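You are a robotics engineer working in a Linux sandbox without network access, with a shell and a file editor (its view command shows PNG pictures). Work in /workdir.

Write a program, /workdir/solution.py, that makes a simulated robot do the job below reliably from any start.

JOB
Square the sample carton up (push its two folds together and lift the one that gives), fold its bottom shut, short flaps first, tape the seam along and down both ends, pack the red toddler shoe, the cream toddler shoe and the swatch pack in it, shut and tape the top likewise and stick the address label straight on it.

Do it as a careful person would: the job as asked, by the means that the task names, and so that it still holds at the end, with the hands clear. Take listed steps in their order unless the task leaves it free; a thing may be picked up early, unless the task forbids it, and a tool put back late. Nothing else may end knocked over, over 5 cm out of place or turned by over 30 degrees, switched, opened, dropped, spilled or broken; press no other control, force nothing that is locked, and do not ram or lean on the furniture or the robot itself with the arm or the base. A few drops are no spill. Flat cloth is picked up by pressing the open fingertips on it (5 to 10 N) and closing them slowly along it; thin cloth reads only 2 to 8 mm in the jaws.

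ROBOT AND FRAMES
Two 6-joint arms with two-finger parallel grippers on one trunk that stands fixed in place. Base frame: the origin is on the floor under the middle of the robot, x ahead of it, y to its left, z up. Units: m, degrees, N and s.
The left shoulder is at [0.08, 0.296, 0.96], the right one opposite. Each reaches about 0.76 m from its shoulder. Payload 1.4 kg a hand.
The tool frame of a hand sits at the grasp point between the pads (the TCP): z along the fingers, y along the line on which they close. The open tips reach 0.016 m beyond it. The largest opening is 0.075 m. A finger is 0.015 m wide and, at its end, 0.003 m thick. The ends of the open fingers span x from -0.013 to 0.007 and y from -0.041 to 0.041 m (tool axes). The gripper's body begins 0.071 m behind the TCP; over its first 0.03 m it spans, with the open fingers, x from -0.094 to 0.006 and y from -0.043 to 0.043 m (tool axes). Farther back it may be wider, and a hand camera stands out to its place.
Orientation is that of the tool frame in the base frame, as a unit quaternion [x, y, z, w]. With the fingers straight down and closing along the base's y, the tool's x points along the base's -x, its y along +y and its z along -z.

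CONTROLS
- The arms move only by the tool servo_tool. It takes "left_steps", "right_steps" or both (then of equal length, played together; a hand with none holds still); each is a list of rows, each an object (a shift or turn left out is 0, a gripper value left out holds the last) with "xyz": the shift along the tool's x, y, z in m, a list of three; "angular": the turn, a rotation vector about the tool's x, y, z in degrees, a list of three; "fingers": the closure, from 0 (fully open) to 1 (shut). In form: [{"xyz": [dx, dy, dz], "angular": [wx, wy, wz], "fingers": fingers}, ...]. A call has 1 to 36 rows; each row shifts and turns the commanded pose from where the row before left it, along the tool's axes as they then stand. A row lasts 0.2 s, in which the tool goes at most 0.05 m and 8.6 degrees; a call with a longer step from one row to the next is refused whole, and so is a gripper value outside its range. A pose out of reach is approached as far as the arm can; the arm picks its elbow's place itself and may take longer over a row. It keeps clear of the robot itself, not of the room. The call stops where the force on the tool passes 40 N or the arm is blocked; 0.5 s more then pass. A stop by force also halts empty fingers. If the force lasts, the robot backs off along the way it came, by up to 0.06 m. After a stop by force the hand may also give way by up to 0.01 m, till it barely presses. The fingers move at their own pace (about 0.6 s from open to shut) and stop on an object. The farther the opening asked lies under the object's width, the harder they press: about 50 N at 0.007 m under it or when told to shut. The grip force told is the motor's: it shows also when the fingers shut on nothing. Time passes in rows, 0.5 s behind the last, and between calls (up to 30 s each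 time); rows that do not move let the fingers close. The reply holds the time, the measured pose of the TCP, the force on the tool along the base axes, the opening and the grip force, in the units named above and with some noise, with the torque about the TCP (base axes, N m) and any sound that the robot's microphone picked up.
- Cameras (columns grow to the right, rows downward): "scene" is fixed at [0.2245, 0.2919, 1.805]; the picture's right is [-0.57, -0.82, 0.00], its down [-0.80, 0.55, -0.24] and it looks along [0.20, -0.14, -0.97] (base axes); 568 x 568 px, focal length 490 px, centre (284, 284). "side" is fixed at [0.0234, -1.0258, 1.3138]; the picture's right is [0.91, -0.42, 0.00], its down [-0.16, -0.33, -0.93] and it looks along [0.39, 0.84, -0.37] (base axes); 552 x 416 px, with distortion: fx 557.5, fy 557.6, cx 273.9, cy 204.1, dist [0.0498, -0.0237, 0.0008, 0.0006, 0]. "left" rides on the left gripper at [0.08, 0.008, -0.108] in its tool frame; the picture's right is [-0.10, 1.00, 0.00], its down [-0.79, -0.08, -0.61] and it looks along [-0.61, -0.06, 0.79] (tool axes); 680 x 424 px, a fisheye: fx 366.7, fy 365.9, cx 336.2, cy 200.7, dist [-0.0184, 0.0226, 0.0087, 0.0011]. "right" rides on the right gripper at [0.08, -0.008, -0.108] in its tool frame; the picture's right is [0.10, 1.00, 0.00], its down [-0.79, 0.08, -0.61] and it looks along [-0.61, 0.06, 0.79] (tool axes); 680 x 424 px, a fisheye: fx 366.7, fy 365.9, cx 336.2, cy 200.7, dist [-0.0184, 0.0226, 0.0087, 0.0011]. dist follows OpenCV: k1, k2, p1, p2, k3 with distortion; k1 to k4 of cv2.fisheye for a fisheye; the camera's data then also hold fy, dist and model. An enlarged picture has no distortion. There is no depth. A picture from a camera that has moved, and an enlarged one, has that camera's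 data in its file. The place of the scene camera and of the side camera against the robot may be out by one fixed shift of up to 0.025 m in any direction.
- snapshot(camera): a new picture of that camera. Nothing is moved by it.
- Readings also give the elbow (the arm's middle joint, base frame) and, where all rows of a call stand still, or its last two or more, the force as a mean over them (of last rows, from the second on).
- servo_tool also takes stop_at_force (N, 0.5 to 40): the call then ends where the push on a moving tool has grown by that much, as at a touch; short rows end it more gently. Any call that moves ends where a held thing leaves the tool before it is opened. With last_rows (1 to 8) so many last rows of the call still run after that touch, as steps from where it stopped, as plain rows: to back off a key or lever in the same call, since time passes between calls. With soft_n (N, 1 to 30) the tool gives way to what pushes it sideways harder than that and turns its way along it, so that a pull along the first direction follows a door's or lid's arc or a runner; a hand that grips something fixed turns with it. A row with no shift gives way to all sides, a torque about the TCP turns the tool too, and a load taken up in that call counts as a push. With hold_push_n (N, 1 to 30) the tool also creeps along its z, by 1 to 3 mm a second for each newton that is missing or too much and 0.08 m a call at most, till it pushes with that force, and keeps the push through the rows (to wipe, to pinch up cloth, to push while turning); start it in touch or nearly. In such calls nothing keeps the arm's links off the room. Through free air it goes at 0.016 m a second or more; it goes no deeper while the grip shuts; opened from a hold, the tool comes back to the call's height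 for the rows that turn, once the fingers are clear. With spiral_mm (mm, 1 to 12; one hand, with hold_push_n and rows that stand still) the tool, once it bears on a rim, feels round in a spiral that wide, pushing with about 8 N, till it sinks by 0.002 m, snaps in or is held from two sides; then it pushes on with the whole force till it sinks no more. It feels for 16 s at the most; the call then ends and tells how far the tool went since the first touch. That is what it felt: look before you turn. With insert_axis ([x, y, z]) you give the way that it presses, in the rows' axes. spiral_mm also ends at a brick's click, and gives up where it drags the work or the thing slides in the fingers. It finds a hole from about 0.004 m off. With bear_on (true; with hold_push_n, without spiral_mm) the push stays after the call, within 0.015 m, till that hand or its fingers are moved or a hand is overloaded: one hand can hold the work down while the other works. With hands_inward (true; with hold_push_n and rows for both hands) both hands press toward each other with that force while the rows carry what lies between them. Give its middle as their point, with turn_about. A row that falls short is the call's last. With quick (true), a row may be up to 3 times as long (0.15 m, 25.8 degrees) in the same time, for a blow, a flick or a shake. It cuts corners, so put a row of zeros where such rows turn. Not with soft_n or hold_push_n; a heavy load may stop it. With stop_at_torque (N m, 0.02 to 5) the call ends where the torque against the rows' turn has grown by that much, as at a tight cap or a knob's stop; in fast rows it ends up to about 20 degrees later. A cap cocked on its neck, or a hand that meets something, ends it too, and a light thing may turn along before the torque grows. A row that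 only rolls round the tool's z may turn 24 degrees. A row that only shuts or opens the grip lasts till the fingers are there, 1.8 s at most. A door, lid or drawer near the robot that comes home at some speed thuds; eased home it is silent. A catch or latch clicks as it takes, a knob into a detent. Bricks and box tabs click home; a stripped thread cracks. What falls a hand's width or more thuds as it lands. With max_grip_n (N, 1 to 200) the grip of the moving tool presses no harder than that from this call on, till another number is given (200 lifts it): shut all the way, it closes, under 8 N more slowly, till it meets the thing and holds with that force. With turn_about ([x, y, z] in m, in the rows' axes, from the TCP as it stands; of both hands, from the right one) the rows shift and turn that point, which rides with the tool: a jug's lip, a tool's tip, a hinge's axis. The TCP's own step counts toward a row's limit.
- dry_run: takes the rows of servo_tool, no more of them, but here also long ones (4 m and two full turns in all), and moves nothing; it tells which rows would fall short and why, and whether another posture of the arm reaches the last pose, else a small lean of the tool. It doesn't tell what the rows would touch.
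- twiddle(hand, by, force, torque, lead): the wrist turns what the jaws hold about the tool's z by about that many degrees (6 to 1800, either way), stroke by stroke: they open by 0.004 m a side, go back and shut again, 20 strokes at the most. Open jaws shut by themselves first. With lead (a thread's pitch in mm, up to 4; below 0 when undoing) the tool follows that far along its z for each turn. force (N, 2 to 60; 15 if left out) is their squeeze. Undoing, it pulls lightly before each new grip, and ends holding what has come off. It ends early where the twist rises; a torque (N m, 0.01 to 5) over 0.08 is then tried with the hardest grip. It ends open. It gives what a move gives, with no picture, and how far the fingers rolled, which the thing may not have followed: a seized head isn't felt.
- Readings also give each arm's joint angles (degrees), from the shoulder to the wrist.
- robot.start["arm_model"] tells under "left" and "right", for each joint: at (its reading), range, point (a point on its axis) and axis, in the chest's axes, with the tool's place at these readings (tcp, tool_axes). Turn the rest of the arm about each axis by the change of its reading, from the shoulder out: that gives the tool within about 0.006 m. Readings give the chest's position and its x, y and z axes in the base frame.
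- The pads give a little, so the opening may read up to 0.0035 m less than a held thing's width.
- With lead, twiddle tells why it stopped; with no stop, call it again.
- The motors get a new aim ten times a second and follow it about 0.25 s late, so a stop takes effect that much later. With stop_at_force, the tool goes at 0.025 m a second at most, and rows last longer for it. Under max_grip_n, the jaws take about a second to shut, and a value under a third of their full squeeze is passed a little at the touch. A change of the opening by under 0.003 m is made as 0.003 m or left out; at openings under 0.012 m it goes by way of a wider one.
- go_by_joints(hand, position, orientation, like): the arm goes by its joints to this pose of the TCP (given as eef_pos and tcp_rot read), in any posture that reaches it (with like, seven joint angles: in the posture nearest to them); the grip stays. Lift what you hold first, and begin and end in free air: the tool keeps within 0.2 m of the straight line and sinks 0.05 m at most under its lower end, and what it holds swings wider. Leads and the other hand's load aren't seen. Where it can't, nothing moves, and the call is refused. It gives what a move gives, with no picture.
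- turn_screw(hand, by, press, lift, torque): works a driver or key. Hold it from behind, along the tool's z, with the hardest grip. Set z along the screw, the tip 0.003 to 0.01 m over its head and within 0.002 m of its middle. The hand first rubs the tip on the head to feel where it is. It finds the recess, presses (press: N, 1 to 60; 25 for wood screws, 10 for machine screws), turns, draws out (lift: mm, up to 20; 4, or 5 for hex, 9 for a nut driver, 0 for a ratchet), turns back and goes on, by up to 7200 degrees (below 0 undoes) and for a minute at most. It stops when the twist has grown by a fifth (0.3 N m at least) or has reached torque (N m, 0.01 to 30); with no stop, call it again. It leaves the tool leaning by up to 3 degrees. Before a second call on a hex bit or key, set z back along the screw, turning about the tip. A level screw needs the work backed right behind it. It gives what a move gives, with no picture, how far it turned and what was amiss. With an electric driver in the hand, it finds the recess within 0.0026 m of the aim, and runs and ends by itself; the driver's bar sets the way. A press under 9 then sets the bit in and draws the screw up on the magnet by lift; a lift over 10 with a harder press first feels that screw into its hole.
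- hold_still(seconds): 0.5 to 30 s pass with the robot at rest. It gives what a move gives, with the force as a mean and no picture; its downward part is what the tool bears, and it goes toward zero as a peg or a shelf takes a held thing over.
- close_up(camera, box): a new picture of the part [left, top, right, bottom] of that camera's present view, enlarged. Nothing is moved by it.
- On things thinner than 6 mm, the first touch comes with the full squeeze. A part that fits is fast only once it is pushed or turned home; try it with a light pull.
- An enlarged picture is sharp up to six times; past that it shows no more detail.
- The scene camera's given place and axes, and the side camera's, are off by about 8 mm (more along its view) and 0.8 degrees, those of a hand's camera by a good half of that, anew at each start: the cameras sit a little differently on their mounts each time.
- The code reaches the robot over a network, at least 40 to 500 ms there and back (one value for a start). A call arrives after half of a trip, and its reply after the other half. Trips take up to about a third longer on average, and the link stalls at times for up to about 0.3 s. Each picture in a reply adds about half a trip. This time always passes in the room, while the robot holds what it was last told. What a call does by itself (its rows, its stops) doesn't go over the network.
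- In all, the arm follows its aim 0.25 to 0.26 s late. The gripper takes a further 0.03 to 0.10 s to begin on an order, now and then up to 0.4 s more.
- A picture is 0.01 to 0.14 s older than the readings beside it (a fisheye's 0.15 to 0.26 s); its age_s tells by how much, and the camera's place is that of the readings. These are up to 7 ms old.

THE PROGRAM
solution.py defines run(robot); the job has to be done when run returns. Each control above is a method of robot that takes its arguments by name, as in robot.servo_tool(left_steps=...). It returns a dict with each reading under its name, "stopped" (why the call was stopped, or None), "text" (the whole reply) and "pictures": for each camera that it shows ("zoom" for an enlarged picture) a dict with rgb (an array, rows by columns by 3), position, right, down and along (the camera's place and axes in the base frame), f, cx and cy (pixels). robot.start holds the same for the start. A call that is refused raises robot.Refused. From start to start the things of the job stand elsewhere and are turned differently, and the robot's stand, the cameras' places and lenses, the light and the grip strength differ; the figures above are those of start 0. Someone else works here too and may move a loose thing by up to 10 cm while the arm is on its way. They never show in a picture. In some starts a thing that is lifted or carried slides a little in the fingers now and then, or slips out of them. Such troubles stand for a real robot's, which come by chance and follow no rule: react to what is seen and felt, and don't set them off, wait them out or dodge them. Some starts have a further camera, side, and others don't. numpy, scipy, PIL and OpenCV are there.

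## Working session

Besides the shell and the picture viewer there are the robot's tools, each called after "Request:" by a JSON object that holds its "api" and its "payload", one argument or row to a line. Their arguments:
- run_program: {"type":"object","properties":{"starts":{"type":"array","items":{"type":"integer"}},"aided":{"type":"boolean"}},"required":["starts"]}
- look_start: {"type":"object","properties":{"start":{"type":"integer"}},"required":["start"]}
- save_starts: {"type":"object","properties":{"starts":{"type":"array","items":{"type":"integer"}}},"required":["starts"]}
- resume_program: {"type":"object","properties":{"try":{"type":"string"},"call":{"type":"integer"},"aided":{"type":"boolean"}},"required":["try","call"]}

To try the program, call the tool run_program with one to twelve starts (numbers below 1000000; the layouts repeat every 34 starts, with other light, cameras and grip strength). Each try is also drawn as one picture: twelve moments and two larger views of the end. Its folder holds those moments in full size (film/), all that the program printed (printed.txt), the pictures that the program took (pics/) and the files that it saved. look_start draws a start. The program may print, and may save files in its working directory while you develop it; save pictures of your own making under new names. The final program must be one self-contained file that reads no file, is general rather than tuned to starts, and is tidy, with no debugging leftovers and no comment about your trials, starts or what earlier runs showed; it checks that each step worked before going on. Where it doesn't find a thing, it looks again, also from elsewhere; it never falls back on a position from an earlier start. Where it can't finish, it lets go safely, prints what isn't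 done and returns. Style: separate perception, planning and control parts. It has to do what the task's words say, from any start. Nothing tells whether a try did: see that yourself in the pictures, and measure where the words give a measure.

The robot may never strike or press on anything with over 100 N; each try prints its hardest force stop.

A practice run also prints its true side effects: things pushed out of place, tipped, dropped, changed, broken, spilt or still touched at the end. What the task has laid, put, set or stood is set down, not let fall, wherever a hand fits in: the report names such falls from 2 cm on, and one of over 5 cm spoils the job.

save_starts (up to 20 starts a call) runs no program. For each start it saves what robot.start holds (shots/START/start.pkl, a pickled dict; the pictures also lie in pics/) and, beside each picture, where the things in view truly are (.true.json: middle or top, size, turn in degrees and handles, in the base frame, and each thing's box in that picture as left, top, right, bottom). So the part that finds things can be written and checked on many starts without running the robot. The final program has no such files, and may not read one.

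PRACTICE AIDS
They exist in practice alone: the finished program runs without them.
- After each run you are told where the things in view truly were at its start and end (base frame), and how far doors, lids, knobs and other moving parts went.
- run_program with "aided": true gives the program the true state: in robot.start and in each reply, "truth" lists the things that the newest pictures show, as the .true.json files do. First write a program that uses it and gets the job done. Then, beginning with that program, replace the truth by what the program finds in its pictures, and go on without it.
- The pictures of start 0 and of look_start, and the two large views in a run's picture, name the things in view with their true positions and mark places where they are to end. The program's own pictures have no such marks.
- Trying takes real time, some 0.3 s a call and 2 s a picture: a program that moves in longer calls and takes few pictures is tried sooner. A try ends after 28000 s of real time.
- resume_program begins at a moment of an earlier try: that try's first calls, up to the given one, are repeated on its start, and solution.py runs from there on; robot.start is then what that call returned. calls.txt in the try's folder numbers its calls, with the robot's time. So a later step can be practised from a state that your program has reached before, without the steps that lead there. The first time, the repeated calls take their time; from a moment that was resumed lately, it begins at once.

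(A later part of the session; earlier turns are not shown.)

```bash
cd /workdir && cat src/e_job.py
```

```text
# ======================================================================================================
# JOB
# ======================================================================================================

FINDERS = {'gun': find_gun, 'label': find_label_on_feeder, 'red shoe': find_red_shoe, 'cream shoe': find_cream_shoe,
           'swatch pack': find_swatch}
SIGHTS = ((25, 30, 0), (0, 12, 0), (-5, 5, 45), (25, 10, 90), (5, 30, 90))
TRIES = 6
FLAP_BEGUN, FLAP_DOWN = 28, 40
GUN_DROOP, ROLLER_DRIFT = 5, -0.007


class GivenUp(Trouble):
    """A step has failed in all of its tries."""


def retried(step):
    """A step that is begun anew after a mishap."""
    def tries(job, *arguments):
        for mishaps in itertools.count():
            job.mishaps = mishaps
            try:
                return step(job, *arguments)
            except GivenUp:
                raise
            except Trouble as trouble:
                if mishaps == TRIES - 1:
                    raise GivenUp(trouble) from trouble
                print(f'Trying again: {trouble}.')
            job.let_go()
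            if job.carton:
                job.see_carton(job.carton, *job.hoped)

    return tries


def feasible(stroke, limit=2):
    if stroke.strain > limit:
        raise Trouble('the arms have no room for it')
    return stroke


class Missed(Trouble):
    """The fingers have shut on something of the wrong width."""


@dataclass
class Held:
    """A thing in a hand, with the phases that take it from its place and balls round it."""
    name: str
    hand: str
    phases: dict
    balls: np.ndarray


@dataclass
class Trim:
    """What the roller's way is shifted by after it has left a part bare: across the seam, at its end, and up the wall."""
    aside: float = 0.0
    farther: float = 0.0
    higher: float = 0.0


class Job:
    def __init__(self, robot):
        self.arms, self.eyes = Arms(robot), Eyes(robot)
        self.bench = Bench((0, 1), {})
        self.carton = self.station = self.held = self.gun_home = None
        self.hoped, self.mishaps = [], 0
        self.flaps_free = self.strip_laid = self.gun_taken = False
        self.trim, self.strayed, self.heelward = Trim(), 0.0, 0.0
        self.label_bite = 0.011

    def steps(self):
        return [('find the things', self.survey),
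                ('square the carton up', self.square),
                ('stand it bottom up', self.stand_up),
                ('fold the short bottom flaps', partial(self.fold_short_flaps, 152)),
                ('fold the long bottom flaps', self.fold_long_flaps),
                ('tape the bottom', self.tape),
                ('lay the carton down', partial(self.tip, True)),
                ('stand it on its bottom', partial(self.tip, False)),
                ('pack the swatch pack', partial(self.pack, 'swatch pack', (0.081, 0))),
                ('turn the free end to the right', self.turn_round),
                ('pack the red shoe', partial(self.pack, 'red shoe', (0.041, 0.034))),
                ('pack the cream shoe', partial(self.pack, 'cream shoe', (0.041, -0.031))),
                ('fold the short top flaps', partial(self.fold_short_flaps, 110)),
                ('fold the long top flaps', self.fold_long_flaps),
                ('tape the top', self.tape),
                ('stick the label on', self.label)]

    # --- Getting about ---

    def load(self, hand):
        return self.held.balls if self.held and self.held.hand == hand else NO_BALLS

    def balls(self, *hands):
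        arms = self.arms
        return np.vstack([arm_balls(hand, arms.true_joints(hand), arms.opening(hand), self.load(hand)) for hand in hands or SIDE])

    def travel(self, goals):
        """Takes hands to their goals round all that stands in the way: together if they can, else one by one."""
        arms = self.arms
        carried = [self.held.name] if self.held and self.held.name != 'label' else []
        boxes = self.bench.boxes(*carried) + (self.carton.boxes() if self.carton else [UNSEEN_THINGS])

        def route(hand, other):
            goal = goals[hand]
            return find_route(hand, arms.true_joints(hand), inverse(hand, goal.tcp, goal.axes)[0].clip(JOINT_LOW, JOINT_HIGH),
                              max(goal.opening, arms.opening(hand)), self.load(hand), boxes, other)

        def swept(hand, way):
            return arm_balls(hand, way, FULL_OPENING, self.load(hand))

        def aims(hand, way):
            """The fingers stay as they are until they are well away."""
            early = replace(goals[hand], opening=arms.aim[hand].opening)
            return [aim_of(hand, joints, early if index < len(way) / 2 else goals[hand]) for index, joints in enumerate(way)] + [goals[hand]]

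        def follow(ways):
            every = 3 if max(np.abs(np.diff(way, axis=0)).max() for way in ways.values()) < 2.5 else 1
            arms.move({hand: aims(hand, way[every:-1:every]) for hand, way in ways.items()}, step=0.025 if self.held else 0.04, swing=8)

        if len(goals) == 2:
            ways = {hand: route(hand, NO_BALLS)[0] for hand in goals}
            first, second = (swept(*item) for item in ways.items())
            gaps = gap_between(first, second)
            out_of_step = np.r_[gap_between(first[3:], second[:-3]), gap_between(first[:-3], second[3:])]
            if min(*gaps, *out_of_step) > min(0.03, gaps[0] - 0.003, gaps[-1] - 0.003):
                return follow(ways)
        for hand in sorted(goals, key=lambda hand: -SIDE[hand] * (goals[hand].tcp - arms.pose(hand)[0])[1]):
            follow({hand: route(hand, self.balls(of_hand(hand, 'right', 'left')))[0]})

    def stand_aside(self, *hands, swing=55):
        self.travel({hand: aside(hand, swing) for hand in hands or SIDE})

    def come(self, paths):
        self.travel({hand: path[0] for hand, path in paths.items()})
        if any(path[1:] for path in paths.values()):
            self.arms.move({hand: path[1:] or path for hand, path in paths.items()}, step=0.018)
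        self.arms.settle(*paths)
        if any(np.linalg.norm(self.arms.lag(hand)) > 0.025 for hand in paths):
            raise Blocked('a hand does not get to its place')

    def ready(self, plan):
        """The stroke of a plan; the carton is first shifted if the arms have too little room for it where it stands."""
        stroke = plan(self.carton, self.bench)
        for _ in range(2):
            better = stroke if stroke.sound else best_place(plan, self.carton, self.bench)
            if better.strain > stroke.strain - 0.15:
                break
            self.shift(better.place)
            stroke = plan(self.carton, self.bench)
        return feasible(stroke)

    def draw_back(self):
        """Both hands stop pushing and leave the work the way their fingers came."""
        def way_out(hand):
            aim, empty = self.arms.where(hand), not self.held or self.held.hand != hand
            if empty:
                aim = replace(aim, weight=0.0, opening=min(self.arms.opening(hand) + 0.008, FULL_OPENING))
            if isinstance(self.carton, Carton) and self.carton.upper == OPEN and self.carton.hollow().distance(aim.tcp) < -0.015:
                return [aim, aim.shifted(UP * (self.carton.rim + FLAP + 0.05 - aim.tcp[2]))]
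            way = [aim.shifted(UP * up - aim.axes[:, 2] * back * empty) for up, back in ((0.004, 0.05), (0.04, 0.06))]
            return [aim] + [clear for clear in way if inverse(hand, clear.tcp, clear.axes)[1] > 0]

        with suppress(Blocked):
            self.arms.work({hand: way_out(hand) for hand in SIDE})

    def let_go(self):
        """Frees the hands after a mishap; what they still hold goes back to its place."""
        for _ in range(3):
            if self.held and not self.holds(self.held.name, self.held.hand):
                self.held = None
            self.draw_back()
            with suppress(Blocked):
                if self.held:
                    self.put_back()
                return self.stand_aside()
        raise Trouble('the hands do not get free')

    # --- Looking ---

    def look(self, centre, radius):
        return self.eyes.zoom(centre, radius, self.balls())

    def hand_view(self, hand):
        return self.eyes.hand_view(hand, self.arms.pose(hand), self.arms.read_pose(hand))

    def see_carton(self, *states):
        """Finds the carton in one of these states, the first being the one expected."""
        self.carton = states[0]
        for swing, radius, least in ((None, 0.25, 0.86), (45, 0.28, 0.8), (85, 0.42, 0.62)):
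            if swing:
                self.stand_aside(swing=swing)
            look = self.look(at_height(self.carton.centre, TABLE + 0.08), radius + 0.04 * isinstance(self.carton, FlatCarton))
            found = find_carton(look, *states, least=least)
            if found:
                fallen = isinstance(found, Carton) and found.lying and found.shear < -82
                self.carton, self.hoped = found.flattened() if fallen else found, []
                return
        raise Trouble('the carton is not as it should be')

    def long_flap_angles(self):
        for swing in (None, 60, 95):
            if swing:
                self.stand_aside(swing=swing)
            look = self.look(self.carton.middle, 0.25)
            angles = [flap_angle(look, self.carton, way * self.carton.across) for way in (-1, 1)]
            if None not in angles:
                return angles
        raise Trouble('the flaps are not to be seen')

    def search(self, known):
        """Looks for a thing: where it was, then all over the table with the arms out of the way, then from the hands."""
        if known:
            yield self.look(known.centre, 0.2)
        for swing in (95, 60):
            self.stand_aside(swing=swing)
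            if known:
                yield self.look(known.centre, 0.25)
            yield from (self.look(np.array([x, y, TABLE]), 0.3) for y in (0.42, 0.15, -0.12, -0.4) for x in (0.44, 0.68))
        spots = [np.array([x, y, TABLE]) for y in (0.42, 0.17, -0.4) for x in (0.33, 0.46, 0.6)]
        for spot in [known.centre] + spots if known else spots:
            stroke = plan_peek(spot, self.bench, self.carton.boxes())
            if stroke.strain < 1:
                (hand,) = stroke.phases['come']
                self.come(stroke.phases['come'])
                yield self.eyes.from_above(self.hand_view(hand))

    def see_thing(self, name, looks=()):
        for look in itertools.chain(looks, self.search(self.bench.things.get(name))):
            found = FINDERS[name](look)
            if found:
                self.bench.things[name] = found
                return found
        raise Trouble(f'the {name} is nowhere to be seen')

    @retried
    def calibrate(self):
        arms, eyes = self.arms, self.eyes
        for swing in (70, 100):
            self.stand_aside(swing=swing)
            flat = find_flat_carton(eyes.overview(self.balls())) or find_flat_carton(self.look(np.array([0.45, -0.1, TABLE]), 0.4))
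            if flat:
                break
        else:
            raise Trouble('the carton is nowhere to be seen')
        hand_looks = {hand: [] for hand in SIDE}
        for angles in SIGHTS:
            stroke = plan_sight(flat, self.bench, *angles)
            with suppress(Blocked):
                if stroke.strain < 1.5:
                    self.come(stroke.phases['come'])
                    for hand in SIDE:
                        hand_looks[hand].append((eyes.as_read(hand), arms.joints(hand)))
        if len(hand_looks['left']) < 3:
            raise Trouble('the hands do not get a sight of the carton')
        self.stand_aside(swing=95)
        scene_look = self.look(flat.centre, 0.29)
        still = find_carton(scene_look, flat)
        if not still or np.linalg.norm(still.centre - flat.centre) > 0.012:
            raise Trouble('the carton has moved')
        calibration = Calibration(still, scene_look, hand_looks)
        if calibration.solve() < 0.55:
            raise Trouble('the cameras disagree about the carton')
        arms.correct(calibration.arm_error)
        eyes.scene_error, eyes.mount_error = calibration.scene_error, calibration.mount_error
        self.carton = calibration.flat

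    def survey(self):
        self.calibrate()
        self.bench.edge = find_table_edge(self.eyes.overview(self.balls()))
        looks = [self.look(np.array([0.46, y, TABLE]), 0.28) for y in (0.32, -0.38)]
        for name in FINDERS:
            self.see_thing(name, looks)
        self.gun_home = self.bench.things['gun']

    # --- Taking things ---

    def holds(self, name, hand):
        least, most = self.bench.things[name].GRIPPED
        return least < self.arms.opening(hand) < most

    def grasp(self, name, phases, widest=FULL_OPENING):
        arms, (hand,) = self.arms, phases['grasp']
        self.come(phases['reach'])
        arms.move(phases['grasp'], step=0.01)
        if np.linalg.norm(arms.lag(hand)) > 0.014:
            raise Trouble(f'the fingers do not get round the {name}')
        arms.settle(hand)
        self.pinch(name, phases, widest)

    def pinch(self, name, phases, widest=FULL_OPENING):
        arms, (hand,) = self.arms, phases['grasp']
        arms.grip(hand, 0, self.bench.things[name].SQUEEZE)
        arms.wait(0.5)
        if not self.holds(name, hand) or arms.opening(hand) > widest:
            self.release(phases)
            raise Missed(f'the fingers missed the {name}')

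    def lift(self, held, paths, step=0.012):
        self.held = held
        self.arms.work(paths, step)
        if not self.holds(held.name, held.hand):
            raise Trouble(f'the {held.name} slipped out')

    def open_hand(self, hand, opening):
        self.arms.relieve(hand)
        self.arms.grip(hand, opening)
        self.held = None

    def release(self, phases):
        """Opens the fingers and takes the hand back the way that it came for a thing."""
        (hand,) = phases['grasp']
        way = (phases['reach'][hand] + phases['grasp'][hand])[::-1]
        self.open_hand(hand, way[0].opening)
        self.arms.move({hand: way[1:]}, step=0.02)

    def put_back(self):
        hand, phases = self.held.hand, self.held.phases
        self.come({hand: phases['lift'][hand][::-1]})
        self.arms.work({hand: [replace(phases['grasp'][hand][-1], opening=0)]}, 0.006)
        self.release(phases)

    # --- Moving the carton ---

    def handle(self, stroke):
        """Plays a stroke that needs no feeling, and looks at what came of it."""
        come, *work, go = stroke.phases.values()
        self.come(come)
        self.hoped = [stroke.result]
        for paths in work:
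            self.arms.work(paths)
        self.arms.move(go, step=0.02)
        self.see_carton(stroke.result, self.carton)

    def drag(self, stroke):
        """Slides the flat carton; the hands lead by as much as its friction holds them back."""
        arms, lead = self.arms, {hand: ZERO for hand in SIDE}
< truncated lines 342-433 >
...me'])
            work(phases['touch'], 0.005)
            if any(arms.lag(hand)[2] < -0.015 for hand in SIDE):
                raise Trouble('a fingertip does not get down beside its fold')
            work(phases['close'], 0.005)
            felt = {hand: -along * (arms.lag(hand) @ along) - UP * arms.lag(hand)[2].clip(-0.005, 0.005) for hand in SIDE}
            if abs((felt['left'] - felt['right']) @ along) > 0.022:
                raise Trouble('the fingertips missed the folds')
            work(phases['lift'], 0.005)
            lifted = closing()
            if lifted < -0.04:
                raise Trouble('the fingertips lost the folds')
            work(phases['press'])
            work(phases['raise'])
            for effort in (1, 1.4, 1.9):
                work({hand: path[-1:] for hand, path in phases['raise'].items()}, effort=effort)
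                if -0.045 < closing() < lifted + 0.0055 - 0.009 * (effort - 1):
                    break
            else:
                work({hand: [replace(path[-1], push=path[-1].push * share) for share in (1, 0)] for hand, path in phases['close'].items()})
                raise Trouble('the fold did not give')
            work(phases['open'], effort=effort)
            work(phases['regrip'])
        else:
            self.come({hand: [path[-1].shifted(UP * up) for up in (0.1, 0.003)] for hand, path in phases['regrip'].items()})
        for name in ('erect', 'bear', 'yield', 'overbend'):
            work(phases[name], 0.02 if name == 'yield' else 0.012)
        arms.wait(14)
        work(phases['ease'])
        arms.move(phases['go'])
        self.see_carton(*self.hoped, self.carton)
        if isinstance(self.carton, FlatCarton) or abs(self.carton.shear) > 15:
            raise Trouble('the carton is not square')

    def push_flaps(self, name, paths):
        (self.come if name.startswith('come') else self.arms.work)(paths)
        if any(np.linalg.norm(self.arms.lag(hand)) > (0.015 if name == 'hold' else 0.028) for hand in paths):
            raise Trouble('a flap does not go down')

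    def fold(self, stroke):
        """Folds flaps and keeps them down for a while, so that they spring back less."""
        arms = self.arms
        *work, (_, ease), (_, go) = stroke.phases.items()
        for phase in work:
            self.push_flaps(*phase)
        self.hoped = [stroke.result]
        arms.wait(14)
        arms.work(ease)
        arms.move(go, step=0.02)
        self.see_carton(stroke.result)

    @retried
    def fold_short_flaps(self, bend):
        """Both at once; after a mishap, one at a time."""
        backings = SIDE if self.mishaps else [None]
        if self.carton.upper == self.carton.lower == OPEN:
            self.handle(plan_bend(self.carton, self.bench))
        for backing in backings:
            self.fold(self.ready(partial(plan_short_flaps, bend=bend, backing=backing)))

    def straddle(self):
        """Folds one long flap after the other. The first draws the carton along, so it is looked at again in between."""
        stroke = self.ready(plan_straddle)
        phases = stroke.phases
        for name in ('come', 'hold', 'work', 'leave'):
            self.push_flaps(name, phases.pop(name))
        drawn = replace(self.carton.moved(*-0.014 * self.carton.across[:2]), upper=(90, 0, 57))
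        self.stand_aside('right', swing=30)
        self.carton = find_carton(self.look(drawn.middle, 0.25), drawn, least=0.8, most_hidden=0.45) or drawn
        for name in set(phases) - {'yield'}:
            phases[name] = {hand: [aim.carried(stroke.place, self.carton) for aim in path] for hand, path in phases[name].items()}
        self.fold(Stroke(phases, result=replace(self.carton, upper=SPRUNG)))

    @retried
    def fold_long_flaps(self):
        """Till both stay so far down that a hand from above will shut them."""
        short, *long = self.carton.upper
        if self.mishaps or any(long):
            long = self.long_flap_angles()
            self.see_carton(replace(self.carton, upper=(short, *long)))
        if min(long) > FLAP_DOWN:
            return
        if max(long) > FLAP_BEGUN:
            self.fold(self.ready(plan_second_flap))
        elif short < 85 or self.mishaps:
            self.straddle()
        else:
            self.fold(self.ready(plan_long_flaps))
        if min(self.long_flap_angles()) <= FLAP_DOWN:
            raise Trouble('a long flap stands up again')

    # --- Taping ---

    def tape(self):
        """Two strips that overlap in the middle of the seam, each running down one end."""
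        self.flaps_free = True
        self.tape_left_half()
        self.tidy_gun()
        self.turn_round()
        self.tape_left_half()
        self.tidy_gun()

    def tidy_gun(self):
        """Fetches a gun that has slipped on its way back. If that fails, the work can go on until the gun is needed again."""
        try:
            if self.gun_taken:
                self.gun_at_hand()
        except GivenUp as trouble:
            print(f'The tape gun is not back in its place: {trouble}.')
            self.let_go()

    @retried
    def gun_at_hand(self):
        """Finds the gun. Where someone else has put it is its new home; one that has fallen is first brought back."""
        for _ in range(6):
            self.stand_aside('left', swing=95 if self.gun_taken else 55)
            gun = self.see_thing('gun')
            if not gun.cant and not self.gun_taken or gun.is_like(self.gun_home):
                break
            for name, known in self.bench.things.items():
                self.bench.things[name] = FINDERS[name](self.look(known.centre, 0.25)) or known
            stroke = self.ready(partial(plan_fetch_gun, home=self.gun_home))
            if stroke.result.is_like(gun):
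                break
            self.fetch_gun(stroke)
        else:
            raise Trouble('the gun does not lie right')
        self.gun_taken = False
        if np.linalg.norm((gun.centre - self.gun_home.centre)[:2]) > 0.028:
            self.gun_home = gun

    def fetch_gun(self, stroke):
        """The fingers go down as far as they can, for the gun may have fallen on something."""
        arms, phases = self.arms, stroke.phases
        self.come(phases['reach'])
        arms.work(phases['grasp'], 0.008)
        arms.relieve('left')
        self.gun_taken = True
        self.pinch('gun', phases)
        self.lift(Held('gun', 'left', phases, stroke.load), phases['lift'])
        self.travel({'left': phases['over']['left'][0]})
        arms.work(phases['lay'], 0.008)
        opened, *away = phases['go']['left']
        self.open_hand('left', opened.opening)
        self.bench.things['gun'] = stroke.result
        arms.work({'left': away})

    @retried
    def tape_left_half(self):
        trim = self.trim
        if not self.strip_laid:
            if self.mishaps and self.flaps_free and any(self.long_flap_angles()):
                self.fold_long_flaps()
            self.gun_at_hand()
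            self.use_gun()
        laid, self.strip_laid = self.strip_laid, False
        end, *seam = taped(self.look(self.carton.middle, 0.2), self.carton, self.carton.top)[:6]
        if not end or not all(seam):
            trim.farther = min(trim.farther + 0.005 * (not end), 0.015)
            if not all(seam) or trim.farther > 0.007:
                trim.aside = np.clip(trim.aside + 0.007 * np.sign(ROLLER_DRIFT - self.strayed), -0.012, 0.012)
            raise Trouble('the tape does not cover the seam')
        self.carton = replace(self.carton, upper=SHUT, shear=0.0)
        if not laid:
            raise Trouble('the tape does not run down the end')

    def use_gun(self):
        """The right hand holds the flaps shut while the left takes the gun, lays a strip and puts the gun back."""
        arms = self.arms
        stroke = self.ready(plan_tape)
        phases, (tilt, make_phases) = stroke.phases, stroke.result
        self.come(phases['come'])
        arms.work(phases['hold'], 0.006)
        if arms.lag('right')[2] < -0.014:
            raise Trouble('the flaps do not shut')
        self.hoped, self.carton = [self.carton], replace(self.carton, upper=SHUT, shear=0.0)
        self.grasp('gun', phases, widest=0.028)
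        self.bench.things['gun'], self.gun_taken = self.gun_home, True
        self.lift(Held('gun', 'left', gun_phases(self.gun_home, tilt), stroke.load), phases['lift'])
        droop, trim = 0, self.trim
        for _ in range(0 if self.strip_laid else 3):
            rips = self.lay_strip(make_phases(tilt + droop))
            if rips is None:
                trim.higher -= 0.009
            elif rips < 2:
                droop = GUN_DROOP - droop
            elif rips == 2:
                trim.higher += 0.006
            else:
                self.strip_laid = True
                break
        self.put_back()
        self.gun_taken = False
        arms.work(phases['release'], 0.008)
        self.see_carton(self.carton, *self.hoped)

    def lay_strip(self, phases):
        """Runs the roller along the seam and down the end.

        Tells how often tape was heard to unroll on the way down, or None if the roller met the end too high and ran back over it.
        """
        arms, trim, across = self.arms, self.trim, self.carton.across
        lead = rise = astray = 0.0

        def roll(paths, most_lag=0.035):
            nonlocal lead, astray
            arms.work({**paths, 'left': [aim.shifted(across * (trim.aside + lead) + UP * rise) for aim in paths['left']]}, 0.006, 3)
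            astray = lead - arms.lag('left') @ across
            lead = np.clip(lead - 0.6 * astray, -0.012, 0.012)
            if np.linalg.norm(arms.lag('left')) > most_lag:
                raise Trouble('the roller has left the carton')
            return arms.heard

        self.come(phases['over'])
        end = {'left': [aim.shifted(-self.carton.along * trim.farther) for aim in phases['end']['left']]}
        self.flaps_free &= sum(roll(paths).count('rip') for paths in (phases['press'], phases['seam'], end)) < 2
        self.strayed, rise = astray, trim.higher - arms.lag('left')[2].clip(-0.012, 0.012)
        roll(phases['round'])
        heard = roll(phases['lean'], math.inf)
        overrun, sunk = np.linalg.norm(arms.lag('left')) > 0.03, arms.lag('left')[2]
        if overrun:
            arms.work({'left': [arms.where('left')]})
            roll(phases['round'])
        else:
            back_up = [phases['lean']['left'][-1].shifted(UP * min(sunk + 0.003, 0.012))] if sunk > 0.001 else []
            heard += ''.join(roll({'left': [aim]}) for aim in back_up + phases['leg']['left'])
        arms.work(phases['ease'])
        arms.work(phases['cut'], 0.015)
        arms.move(phases['go'], step=0.02)
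        return None if overrun else heard[heard.find('rip'):].split('snap')[0].count('rip')

    # --- Packing and labelling ---

    @retried
    def pack(self, name, spot):
        arms, is_shoe = self.arms, 'shoe' in name
        self.stand_aside(swing=95)
        if self.carton.hollow().distance(self.see_thing(name).centre) < 0:
            del self.bench.things[name]
            return
        stroke = self.ready(partial(plan_pack, name=name, spot=spot, heelward=self.heelward * is_shoe))
        phases = stroke.phases
        self.stand_aside('right', swing=95)

        def near_end():
            (tcp, axes), hold = arms.pose('left'), stroke.result
            length, _, height = self.bench.things[name].SIZE
            return self.hand_view('left'), tcp + axes @ (hold.middle + hold.axes @ (0.022 - length / 2, 0, -height / 2))

        try:
            self.grasp(name, phases)
        except Missed:
            self.heelward = min(self.heelward + 0.006, 0.012)
            raise
        self.lift(Held(name, 'left', phases, stroke.load), phases['lift'])
        lifted = near_end() if is_shoe else None
        self.come(phases['over'])
        if lifted and is_background([lifted, near_end()]):
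            raise Trouble(f'the {name} is held too near its end')
        for aim in phases['lower']['left']:
            arms.move({'left': [aim]}, step=0.012)
            if arms.lag('left')[2] < -0.015 and arms.point('left')[2] > TABLE + 0.065:
                raise Trouble(f'the {name} does not go in')
        arms.work(phases['set'], 0.004)
        if not self.holds(name, 'left'):
            raise Trouble(f'the {name} slipped out')
        arms.grip('left', phases['go']['left'][0].opening)
        self.held, self.heelward = None, 0.0
        del self.bench.things[name]
        arms.work(phases['go'], 0.015)
        self.see_carton(self.carton)

    @retried
    def stick_label(self):
        arms = self.arms
        self.stand_aside(swing=95)
        self.see_thing('label')
        stroke = self.ready(partial(plan_label, bite=self.label_bite))
        phases = stroke.phases
        self.stand_aside('left')
        try:
            self.grasp('label', phases)
        except Missed:
            self.label_bite -= 0.006
            raise
        self.lift(Held('label', 'right', phases, np.array([[0, 0, 0.06, 0.05]])), phases['lift'], 0.006)
        self.come(phases['over'])
        laid, self.held.balls = stroke.result, NO_BALLS
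        if find_label_on_feeder(self.look(self.bench.things['label'].centre, 0.22)):
            self.held, self.label_bite = None, self.label_bite + 0.005
            raise Trouble('the fingers missed the label')
        arms.move(phases['lay'], step=0.008)
        arms.settle('right')
        for _ in range(2):
            seen = find_label_over_carton(self.look(laid.centre, 0.15), laid)
            if not seen or abs(seen.heading - laid.heading) < 1.5:
                break
            for name in ('lay', 'touch', 'go'):
                phases[name] = {'right': [aim.carried(seen, laid) for aim in phases[name]['right']]}
            arms.move({'right': phases['lay']['right'][-1:]}, step=0.004)
        arms.work(phases['touch'])
        self.come(phases['near'])
        arms.work(phases['pin'], 0.006)
        arms.grip('right', 0.011)
        self.held = None
        arms.work(phases['go'], 0.006)
        arms.work(phases['dab'])
        self.stand_aside()
        return laid

    def label(self):
        laid = self.stick_label()
        self.see_carton(self.carton)
        seen = find_label_over_carton(self.look(laid.centre, 0.17), laid)
        if not seen or abs(wrap(seen.heading - self.carton.heading, 180)) > 8:
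            raise Trouble('the label does not sit straight on the carton')


def run(robot):
    job = Job(robot)
    steps = job.steps()
    for done, (_, step) in enumerate(steps):
        try:
            step()
        except (Trouble, robot.Refused) as trouble:
            with suppress(Trouble, robot.Refused):
                job.let_go()
            print(f'Stopped: {trouble}. Not done: {", ".join(name for name, _ in steps[done:])}.')
            return
    print('The carton is packed, taped and labelled.')
```

```bash
cd /workdir && sed -n 338,436p src/e_job.py
```

```text
    def drag(self, stroke):
        """Slides the flat carton; the hands lead by as much as its friction holds them back."""
        arms, lead = self.arms, {hand: ZERO for hand in SIDE}
        self.come(stroke.phases['come'])
        arms.work(stroke.phases['press'], 0.006)
        for aims in zip(*stroke.phases['pull'].values()):
            arms.work({hand: [aim.shifted(lead[hand])] for hand, aim in zip(SIDE, aims)})
            lead = {hand: at_height(lead[hand] + 0.7 * (aim.point - arms.point(hand)), 0).clip(-0.045, 0.045) for hand, aim in zip(SIDE, aims)}
        arms.work({hand: [arms.where(hand), arms.where(hand).shifted(UP * 0.08)] for hand in SIDE})
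        self.carton = stroke.result
        self.stand_aside()
        self.see_carton(self.carton)

    @retried
    def shift(self, goal):
        """Brings the carton as close to the goal as the hands can."""
        def distance(carton):
            return math.hypot((goal.heading - carton.heading) / 7, np.linalg.norm((goal.centre - carton.centre)[:2]) / 0.016)

        flat = isinstance(goal, FlatCarton)
        for _ in range(7):
            if distance(self.carton) < 1:
                return
            stroke = (plan_drag if flat else plan_shift)(self.carton, self.bench, goal)
            if distance(stroke.result) > distance(self.carton) - 0.5:
                return
            (self.drag if flat else self.handle)(stroke)

    def turn_round(self):
        heading = self.carton.heading + 180
        for liked in (self.carton.centre, self.station.centre, self.station.centre - AHEAD * 0.04):
            self.shift(replace(self.carton, centre=turning_spot(liked, self.bench), heading=heading))
            if abs(self.carton.heading - heading) < 60:
                self.carton = self.carton.moved(0, 0, -180)
                return
        raise Trouble('the carton does not turn round')

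    @retried
    def stand_up(self):
        arms = self.arms
        beside_gun = np.array([0.4, self.bench.things['gun'].centre[1] - 0.25, TABLE])
        self.station = plan_tape(Carton(beside_gun, -85, SHUT), self.bench, movable=True).place
        if isinstance(self.carton, FlatCarton) or self.carton.lying:
            self.square()
            stroke = feasible(plan_stand(self.carton, self.bench, self.station), 3)
            phases, (hand,) = stroke.phases, stroke.phases['come']
            self.stand_aside(of_hand(hand, 'right', 'left'))
            self.hoped = [stroke.result, replace(self.carton, shear=-40)]
            self.come(phases['come'])
            if arms.lag(hand)[2] < -0.008:
                raise Trouble('a finger rests on the flap')
            arms.move(phases['grasp'], step=0.01)
            arms.settle(hand)
            arms.work(phases['hook'], 0.008)
            arms.grip(hand, 0, 25)
            if arms.opening(hand) < 0.0015:
                arms.move({hand: (phases['come'][hand] + phases['grasp'][hand])[::-1]})
                raise Trouble('the fingers missed the flap')
            arms.work(phases['swing'])
            arms.grip(hand, 0.03)
            arms.work(phases['set'], 0.006)
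            arms.move(phases['go'], step=0.015)
            self.see_carton(*self.hoped, self.carton)
        if isinstance(self.carton, FlatCarton) or self.carton.lying:
            raise Trouble('the carton did not stand up')

    @retried
    def tip(self, lying):
        if self.carton.lying != lying:
            self.handle(self.ready(partial(plan_tip, goal=self.station)))
        if self.carton.lying != lying:
            raise Trouble('the carton did not turn over')

    # --- Folding ---

    @retried
    def square(self):
        arms = self.arms
        flat = isinstance(self.carton, FlatCarton)
        if not flat and abs(self.carton.shear) < 15:
            return
        stroke = self.ready(plan_square) if flat else feasible(plan_square(self.carton.flattened(), self.bench), 3)
        phases, along = stroke.phases, self.carton.along
        felt = {hand: ZERO for hand in SIDE}
        self.hoped = [stroke.result] + [replace(stroke.result, shear=shear) for shear in (-45, -65)]

        def work(paths, step=0.012, effort=1):
            arms.work({hand: [aim.shifted(felt[hand], push=aim.push * effort) for aim in path] for hand, path in paths.items()}, step)

        def closing():
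            """How much the hands still lack of their way toward each other."""
            return (arms.lag('left') - arms.lag('right')) @ along

        if flat:
            self.come(phases['come'])
            work(phases['touch'], 0.005)
            if any(arms.lag(hand)[2] < -0.015 for hand in SIDE):
                raise Trouble('a fingertip does not get down beside its fold')
```

```bash
cd /workdir && cat dev/h.py | head -150; cat dev/x_drop.py; cat t.sh u.sh v.sh an/drops.sh
```

```text
# ---------------- dev harness ----------------
import sys as _sys, pickle as _pk, time as _time, traceback as _tb, os as _os
np.set_printoptions(precision=3, suppress=True, linewidth=200)
_logf = None
_print = print
def _p(*a):
    _print(*a, file=_logf, flush=True)
def _print2(*a):
    _p('!!', *a); _print(*a)
class _Rec:
    def __init__(s, robot, calls):
        s._r = robot; s.Refused = robot.Refused; s._f = open('log.pkl', 'wb'); s.calls = calls; s.start = robot.start; s.T = {}; s.fresh = set(); s.npic = 0; s.time = 0
        s._note(robot.start); _pk.dump(('start', {'call': calls}, s._code(robot.start)), s._f)
    def _note(s, r):
        s.time = r.get('time', s.time); s.fresh = set()
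        for t in r.get('truth') or []:
            n = t['name']
            if n == 'toddler shoe': n = 'red shoe' if t['size'][2] < 0.0445 else 'cream shoe'
            n = n.replace('sample carton ', ''); s.T[n] = t; s.fresh.add(n)
    @staticmethod
    def _code(r): return {**r, 'pictures': {k: {**p, 'rgb': cv2.imencode('.png', np.asarray(p['rgb'], np.uint8))[1]} for k, p in r.get('pictures', {}).items()}}
    def __getattr__(s, name):
        def call(**kw):
            r = getattr(s._r, name)(**kw); s.calls += 1; s._note(r); _pk.dump((name, kw, s._code(r)), s._f); s._f.flush()
            if r.get('pictures'): _p('   pic', s.calls, name, kw['camera'])
            return r
        return call
def _true_carton(T, fresh):
    th = [abs(o - T[k]['now']) for k, o in (('right wall', 0), ('left wall', 0), ('back wall', 180)) if k in fresh]
    def fit(t):
        c, s = cos_sin(t); u = np.array([c, 0, s]); n = np.array([-s, 0, c]); A = []; B = []
        mid = {'front': np.zeros(3), 'left': np.array([-.12, 0, .0018]) + .085 * u + .0018 * n, 'right': np.array([.12, 0, .0018]) + .085 * u - .0018 * n, 'back': .17 * u + [0, 0, .0036]}
        for k, m in mid.items():
            if k + ' wall' in fresh: A.append(m); B.append(T[k + ' wall']['centre'])
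            for e, sg in (('bottom', -1), ('top', 1)):
                if f'{k} {e} flap' in fresh: A.append(m + LEFTWARD * sg * (.0505 if k in ('front', 'back') else .0468)); B.append(T[f'{k} {e} flap']['pivot'])
        if len(A) < 3 or np.linalg.svd(np.array(A) - np.mean(A, 0))[1][1] < .02: return None
        A = np.array(A); B = np.array(B); R, e = Rotation.align_vectors(B - B.mean(0), A - A.mean(0)); R = R.as_matrix()
        return e, B.mean(0) + R @ (.085 * u + [0, 0, .0018] - A.mean(0)), R, t
    return fit(th[0] if th else 90)
def _mm(v): return '[' + ' '.join('%d' % round(x * 1000) for x in v) + ']'
def _state(r):
    c = _true_carton(r.T, r.fresh); g = lambda k: '%d' % r.T[k]['now'] if k in r.fresh else '-'
    return ('c%s h%d t%d w%d ' % (_mm(c[1]), heading_of(c[2][:, 0]), math.degrees(math.asin(np.clip(c[2][2, 1], -1, 1))), c[3]) if c else '') + ' '.join(e[0] + ':' + ','.join(g(f'{k} {e} flap') for k in ('left', 'right', 'front', 'back')) for e in ('bottom', 'top'))
_TRUE = {'gun': ('red tape gun', Gun, 0, 360), 'label': ('address label', Label, -90, 360), 'red shoe': ('red shoe', Shoe, 0, 180), 'cream shoe': ('cream shoe', Shoe, 0, 180), 'swatch pack': ('swatch pack', Swatch, 0, 180)}
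def _held(r, job):
    k = job.held and _TRUE[job.held.name][0]
    if k not in r.fresh: return ''
    tcp, R = job.arms.pose(job.held.hand); t = r.T[k]
    return 'H%s' % _mm((t['centre'] - tcp) @ R) + (' y%d t%d' % (t['yaw'], t['tilt']) if job.held.name != 'gun' else '')
def _hook(r, job):
    G = globals(); move = Arms.move
    def move2(self, paths, *a, **k):
        f = _sys._getframe(1); tag = []
        while f and len(tag) < 3:
            if isinstance(f.f_locals.get('self'), Job) or f.f_code.co_name == 'settle': tag.append(f.f_code.co_name)
            ph = f.f_locals.get('phases') or getattr(f.f_locals.get('stroke'), 'phases', None)
            if isinstance(ph, dict):
                tag += [n.upper() for n, p in ph.items() if p is paths or n == f.f_locals.get('name')]; break
            f = f.f_back
        try: move(self, paths, *a, **k)
        finally:
            _p('%3d %4ds %-24s' % (r.calls, r.time, '.'.join(tag)), ' '.join('%s%s%s' % (h[0], _mm(self.lag(h)), 'f%d' % np.linalg.norm(self.aim[h].push) if self.aim[h].push.any() else '') for h in paths), _state(r), _held(r, job), ' '.join(w for w in self.heard.replace(',', ' ').split() if w.isalpha()))
    Arms.move = move2
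    grip = Arms.grip
    def grip2(self, hand, opening, *a):
        if SHOTS and not opening: r.snapshot(camera=hand)
        if SHOTS and opening and job.held: r.snapshot(camera=hand)
        grip(self, hand, opening, *a); tcp, R = self.pose(hand)
        n = min((n for n in r.T if n in [v[0] for v in _TRUE.values()]), key=lambda n: np.linalg.norm(tcp - r.T[n]['centre']), default=None)
        _p('%3d grip %s %.3f -> %.4f' % (r.calls, hand, opening, self.opening(hand)), n and (n, n in r.fresh, 'in tool', _mm((r.T[n]['centre'] - tcp) @ R), 'at', _mm(r.T[n]['centre']), r.T[n]['yaw'], r.T[n]['tilt']))
    Arms.grip = grip2
    def diff(tag, f, t, per):
        bad = f is None or t is not None and (np.linalg.norm((f.centre - t.centre)[:2]) > .014 or abs(wrap(f.heading - t.heading, per)) > 8)
        _p('   SEE', tag, 'NONE' if f is None else '%s %.1f' % (_mm(f.centre[:2]), f.heading), 'err %s %.1f' % (_mm((f.centre - t.centre)[:2]), wrap(f.heading - t.heading, per)) if f and t else '', 'shear %.0f' % f.shear if getattr(f, 'shear', 0) else '', 'BAD' * bool(bad and f))
        return bad
    li = Look.__init__; seef = open('see.pkl', 'wb')
    def li2(self, view, white, balls=()): li(self, view, white, balls); self.args = white, balls, r.calls
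    Look.__init__ = li2
    def rec(name, look, args, f, t):
        d = lambda o: o and (type(o).__name__, vars(o))
        _pk.dump((name, look.view.origin, look.view.axes, *look.args, [d(a) for a in args], d(f), d(t)), seef); seef.flush()
    def finder(name, fn):
        def find(look):
            f = fn(look); k, C, o, per = _TRUE[name]; t = C(np.array(r.T[k]['centre']), r.T[k]['yaw'] + o) if k in r.T else None
            rec(name, look, (), f, t)
            if name == 'gun' and (f and f.cant or k in r.fresh and r.T[k]['tilt']): _p('   CANT', f and f.cant, 'true', k in r.fresh and (r.T[k]['tilt'], r.T[k]['centre'], r.T[k]['yaw'], r.T[k]['handles'][0][2]))
            if t and not f and not (look.view.shows(look.view.project(t.centre)) and look.at(look.hidden, [t.centre])[0] < .5): return f
            return t if diff(name, f, t, per) and HELP and t else f
        return find
    for n in FINDERS: FINDERS[n] = finder(n, FINDERS[n])
    fc = G['find_carton']
    def fc2(look, e, *a, **k):
        t0 = _time.process_time(); f = fc(look, e, *a, **k); c = _true_carton(r.T, r.fresh)
        a = (e, *a); e = f or e; t = c and replace(e, centre=c[1], heading=e.heading + wrap(heading_of(c[2][:, 0]) - e.heading, 180))
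        rec('carton', look, a, f, t); free = look.hidden[look.view.silhouette(e.boxes())].mean() < .05
        return t if diff('carton %.1fs' % (_time.process_time() - t0), f, t, 180) and HELP and t and (f or free) else f
    G['find_carton'] = fc2
    fl = G['find_label_over_carton']; ib = G['is_background']
    def fl2(look, e):
        f = fl(look, e); k = r.T['address label']; t = Label(np.array(k['centre']), k['yaw'] - 90); rec('label over', look, (e,), f, t)
        diff('label over %s z%d t%d' % (_mm((t.centre - job.carton.centre) @ job.carton.axes)[:-4], (t.centre - e.centre)[2] * 1000, k['tilt']), f, t, 180); return f
    G['find_label_over_carton'] = fl2
    def ib2(views):
        a, b = (cv2.getRectSubPix(v.rgb, (15, 9), v.project(p).tolist()).mean((0, 1)) + 4 for v, p in views); _p('   BG', views[0][0].project(views[0][1]).round(), (b / a).round(2)); return ib(views)
    G['is_background'] = ib2
    take = Job.lift
    def take2(self, *a):
        take(self, *a)
        if SHOTS: r.snapshot(camera=self.held.hand)
    Job.lift = take2
    ready = Job.ready
    def ready2(self, plan):
        s = ready(self, plan); _p('   PLAN strain %.2f' % s.strain); return s
    Job.ready = ready2
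    fr = G['find_route']
    def fr2(*a):
        t0 = _time.process_time(); w = fr(*a)
        if w[1] > .002: _p('   ROUTE', a[0], 'fails by %.3f %.1fs' % (w[1], _time.process_time() - t0))
        return w
    G['find_route'] = fr2
    solve = Calibration.solve
    def solve2(self):
        a = solve(self); c = _true_carton(r.T, r.fresh); _p('   CAL %.2f' % a, _mm(self.scene_error[0]), {h: (o.round(1), _mm(s)) for h, (o, s) in self.arm_error.items()}, c and _mm((self.flat.centre - c[1])[:2])); return a
    Calibration.solve = solve2
_CLASSES = {n: c for n, c in list(globals().items()) if isinstance(c, type) and c.__module__ == __name__}
def _blank_job():
    G = globals(); A, E = Arms, Eyes; G['Arms'] = G['Eyes'] = lambda r: None
    j = Job(None); G['Arms'], G['Eyes'] = A, E; return j
def run(robot):
    global _logf
    _logf = open('trace.txt', 'w'); r = _Rec(robot, int(RES[1]) if RES else 0); first = 0
    class P(_pk.Pickler):
        def persistent_id(s, o): return 'robot' if o is r else o.__name__ if isinstance(o, type) and _CLASSES.get(o.__name__) is o else None
    class U(_pk.Unpickler):
        def persistent_load(s, i): return r if i == 'robot' else _CLASSES[i]
    if RES: first, job, r.T = U(open(f'/workdir/runs/{RES[0]}/ck{RES[1]}.pkl', 'rb')).load()
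    else: job = Job(r)
    for k in ('carton', 'station'):
        c = getattr(job, k)
        if isinstance(c, Carton) and len(c.upper) == 2: setattr(job, k, replace(c, upper=c.upper + c.upper[1:], lower=c.lower + c.lower[1:]))
    for k, v in vars(Job(r) if not RES else _blank_job()).items(): vars(job).setdefault(k, v)
    globals()['TRIES'] = TRIES if RETRY else 1; globals()['print'] = _print2; _hook(r, job); t0 = _time.time()
    for i, (name, step) in list(enumerate(job.steps()))[first:STOP]:
        job.arms.reading = {k: v for k, v in job.arms.reading.items() if k != 'pictures'}; job.eyes.scene.rgb = job.eyes.scene.rgb[..., :0]
        P(open(f'ck{r.calls}.pkl', 'wb')).dump((i, job, r.T)); _p(f'=== {i} {name} (call {r.calls}, real {_time.time() - t0:.0f}s)')
        try: step()
        except Exception as e:
            _p(_tb.format_exc()[-900:] if not isinstance(e, Trouble) else 'TROUBLE %s' % e); print('FAILED', i, name, repr(e)[:200]); r.snapshot(camera='scene'); return

_steps = Job.steps
def _drop(job, k):
    arms = job.arms; rng = np.random.default_rng([k, 7, int(job.gun_home.centre[0] * 1e5)])
    job.gun_at_hand(); home = job.gun_home
    if k in (0, 2):
        todo = [(-86, Gun(np.array([rng.uniform(.68, .77), home.centre[1] + .06, .78]), rng.uniform(-110, -70)))] if k == 0 else [(-86, home), (-62, home)]
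        for rolled, goal in todo:
            s = plan_carry_gun(job.carton, replace(job.bench, depth=.6), goal, rolled, False); _p('   PUT %.1f' % s.strain, _mm(s.result.centre), s.result.heading, s.result.cant)
            if s.strain > 2: break
            job.fetch_gun(s); job.stand_aside('left', swing=95); job.see_thing('gun')
        _p('   DROP share put')
    else:
        s = plan_tape(job.carton, job.bench); ph = s.phases; tilt, make = s.result
        job.stand_aside('right'); job.grasp('gun', ph); job.bench.things['gun'], job.gun_taken = job.gun_home, True
        job.lift(Held('gun', 'left', gun_phases(job.gun_home, tilt), s.load), ph['lift'])
        far = ph['go']['left'][-1].shifted(np.array([rng.uniform(0, .1), 0, -rng.uniform(0, .08)])); share = rng.uniform(0.3, 1.15)
        a = ph['lift']['left'][-1].toward(far, min(share, 1)); job.travel({'left': a})
        arms.grip('left', 0.05); arms.wait(1); arms.grip('left', 0); _p('   DROP share %.2f at' % share, _mm(a.tcp))
    job.let_go(); job.see_carton(job.carton); job.gun_at_hand()
Job.steps = lambda job: _steps(job)[:5] + [('drop', partial(_drop, job, k)) for k in (1, 2, 3, 4, 0)]
TRIES = 3
#!/bin/bash
# t.sh NNN S from to [regex]: compact trace between two calls
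awk -v a=$3 -v b=$4 '{if($1+0>0)c=$1+0; if($1=="pic")c=$2+0} c>=a&&c<=b' /workdir/runs/$1_start$2/trace.txt | grep -v '^ *[0-9]* *[0-9]*s settle' | grep -E "${5:-.}" | sed -E 's/follow.travel/f/; s/tape_left_half/T/; s/stand_aside/aside/; s/\.tries//; s/ +/ /g; s/^ ?([0-9]+) [0-9]+s/\1/; s/ [bt]:[-01,]*( |$)/ /g; s/ [bt]:[-01,]*( |$)/ /g; s/close_up scene|snapshot//' | cut -c1-170
#!/bin/bash
/workdir/t.sh "$@" | sed -E 's/ w(89|9[012])//; s/ t-?(89|90) / /; s/ b:(89|90|-),(89|90|-),(89|90|-),(89|90|-)//; s/\.ROUND\././' | awk '{k=""; if(match($0,/ c\[[^]]*\] h-?[0-9]*/)){k=substr($0,RSTART,RLENGTH); if(k==p) $0=substr($0,1,RSTART-1) substr($0,RSTART+RLENGTH); p=k} if(match($0,/ t:[-0-9,]*/)){k=substr($0,RSTART,RLENGTH); if(k==q) $0=substr($0,1,RSTART-1) substr($0,RSTART+RLENGTH); q=k} print}' | cut -c1-125
#!/bin/bash
# v.sh RUN START STEP [exclude regex] : compact trace of one step
sed -n "/=== $3 /,/=== $(($3+1)) /p" /workdir/runs/$1_start$2/trace.txt | grep -Ev "pic |settle|follow|come\.|===${4:+|$4}" | sed -E 's/ b:[-0-9,]*//g; s/ +[0-9]+s / /; s/ t-?[0-9]+ w[0-9]+//; s/fold\.//; s/ +/ /g; s/ 79[123]\]/]/; s/tape_left_half/T/; s/lay_strip/L/; s/take2\.//' | awk '{k=""; if(match($0,/ c\[[^]]*\] h-?[0-9]*/)){k=substr($0,RSTART,RLENGTH); if(k==p) $0=substr($0,1,RSTART-1) substr($0,RSTART+RLENGTH); p=k} if(match($0,/ t:[-0-9,]*/)){k=substr($0,RSTART,RLENGTH); if(k==q) $0=substr($0,1,RSTART-1) substr($0,RSTART+RLENGTH); q=k} print}' | cut -c1-${W:-100}
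#!/bin/bash
for s in ${@:2}; do echo -n "## $s"; sed -n '/=== 5 /,$p' /workdir/runs/$1_start$s/trace.txt | awk '/DROP/{printf "\n D%s:", $3; d=1; last=""} /=== /{d=0} d&&/CANT/{k=$2"/"$4; gsub(/[(,]/,"",k); if(k!=last) printf " c%s", k; last=k} d&&/SEE gun \[/{printf " %s,%s,%d", $3,$4,$5; if(/BAD/) printf "*"} d&&/PLAN/{printf " s%s", $3} d&&/grip left 0.000/{printf " g%d@%d", $6*1000,$1} d&&/!!/{if($0!=m) printf " !%s", substr($0,18,30); m=$0}' | tr -d '[]'; echo; done
```

```bash
cd /workdir && W=150 ./v.sh 066 106 3; echo; W=150 ./v.sh 066 106 4; grep -n "def find_carton" -A62 src/b_perception.py
```

```text
 67 handle.WORK l[2 -7 2]f4 r[-7 5 -5]f4 c[478 -33 876] h-69 t:0,0,0,- 
 68 handle.EASE l[-4 0 -7] r[-4 1 -4] 
 69 handle.GO l[-1 -2 -3] r[2 0 -9] 
 SEE carton 1.9s NONE 
 SEE carton 0.2s [486 -31] -68.6 shear -2 
 77 handle.SQUEEZE l[2 2 -2]f7 r[1 -6 -1]f7 c[478 -30 876] h-68 t:0,-,0,1 
 78 handle.WORK l[-2 3 -4]f7 r[4 -5 -2]f7 c[477 -30 877] h-84 
 79 handle.EASE l[2 0 6] r[-1 5 -2] c[476 -30 876] h-84 
 80 handle.GO l[1 0 3] r[-3 2 -2] 
 SEE carton 0.2s [484 -29] -83.4 err [8 1] 0.7 shear 2 
 PLAN strain 0.09
 86 push_flaps.WORK l[-1 -7 -3]f4 r[2 8 -1]f4 c[475 -28 876] h-84 
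 88 EASE l[-1 -1 7] r[-2 2 -1] 
 89 GO l[-1 -1 7] r[-2 3 -3] 
 SEE carton 0.2s [483 -28] -83.7 err [8 1] 0.6 shear 0 

 PLAN strain 0.61
 95 push_flaps.WORK l[27 -19 37]f7 r[40 11 35]f7 c[523 -70 892] h-122 t:0,-,5,0 
!! Trying again: a flap does not go down.
 96 draw_back.let_go l[0 0 -1] r[15 6 24] c[512 -100 882] h-114 t:0,-,2,0 
 SEE carton 1.7s NONE 
 SEE carton 1.8s NONE 
 SEE carton 1.9s NONE 
TROUBLE the carton is not as it should be
!! FAILED 4 fold the long bottom flaps Trouble('the carton is not as it should be')
202:def find_carton(look, *states, least=0.62, most_hidden=0.25):
203-    """The flat or squared carton, in that one of the states which fits best; their places need only be rough."""
204-    colour = look.card if isinstance(states[0], FlatCarton) else look.brown
205-    walled_in = look.clean(filled(look.clean(colour, gaps=0.005)), 0.02)
206-    mask = look.clean(look.clean(colour | walled_in, gaps=0.001), 0.002, 0.005)
207-    mask = np.any([part for part, *_ in look.patches(mask, TABLE, 0.003)] or [mask], axis=0)
208-    bulk = next(blobs(look.clean(next(blobs(mask), mask), 0.03)), None)
209-    if bulk is None:
210-        return None
211-
212-    def middle(image):
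213-        return look.view.on_level(np.argwhere(image).mean(0)[::-1], TABLE + 0.1) if image.any() else ZERO
214-
215-    def limp(state):
216-        return isinstance(state, Carton) and state.lower == OPEN and state.upper != SHUT
217-
218-    def fit(start):
219-        def varied(x):
220-            return replace(nudged(start, x), shear=start.shear + x[3]) if limp(start) else nudged(start, x)
221-
222-        x, agreement = look.fit(mask, lambda x: varied(x).boxes(), 3 + limp(start))
223-        covered = look.view.silhouette(varied(x).boxes())
224-        likely = (agreement > least and look.hidden[filled(covered)].mean() < most_hidden
225-                  and (mask | look.dark | look.reddish)[covered & ~look.hidden].mean() > 0.88 and top_agrees(look, varied(x)))
226-        return agreement * likely, varied(x)
227-
228-    def centred(state):
229-        return state.moved(*(middle(bulk) - middle(filled(look.view.silhouette(state.boxes()))))[:2])
230-
231-    fits = [fit(state) for state in states]
232-    starts = [centred(state) for state in states]
233-    starts += [centred(replace(state, shear=shear)) for state in states if limp(state) for shear in (0, -25) if abs(shear - state.shear) > 12]
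234-    for turned in (0, 15, -15, 35, -35, 60, -60, 90):
235-        if max(agreement for agreement, _ in fits) > (0.85 if abs(turned) < 30 else 0):
236-            break
237-        fits += [fit(start.moved(0, 0, turned)) for start in starts if abs(turned) < 40 or not (limp(start) and start.lying)]
238-    agreement, carton = max(fits, key=lambda found: found[0])
239-    return carton if agreement else None
240-
241-
242-def top_agrees(look, carton):
243-    """With one end shut, a lying carton has nearly the outline of a standing one; its top is plain, theirs taped or hollow."""
244-    if isinstance(carton, FlatCarton) or {carton.upper, carton.lower} != {OPEN, SHUT}:
245-        return True
246-    z = TABLE + (WIDTH + 2 * BOARD if carton.lying else HEIGHT + FLAP)
247-    spots = [carton.spot(along, across, z) for along in np.linspace(-0.11, 0.11, 23) for across in np.linspace(-0.075, 0.04, 6)]
248-    darker, brighter = np.percentile(look.at(look.bright, spots)[look.at(look.hidden, spots) < 0.5], (15, 85))
249-    shaded, has_tape = darker < 0.45 * brighter, np.mean(taped(look, carton, z)) > 0.4
250-    if carton.lying:
251-        return not shaded and not has_tape
252-    return has_tape or carton.upper == OPEN
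253-
254-
255-def taped(look, carton, z):
256-    """For each twelfth of the carton's middle line, from left to right: whether its colour differs from the card's beside it."""
257-    def colour(along, offsets):
258-        points = [carton.spot(along + step, offset, z) for step in (-0.003, 0, 0.003) for offset in offsets]
259-        return np.median([look.at(look.red, points), look.at(look.yellow, points)], axis=1)
260-
261-    return [np.linalg.norm(colour(along, (-0.014, -0.008, 0.008, 0.014)) - colour(along, (-0.04, -0.034, 0.034, 0.04))) > 0.05
262-            for along in (np.arange(12) - 5.5) * LENGTH / 12]
263-
264-
```

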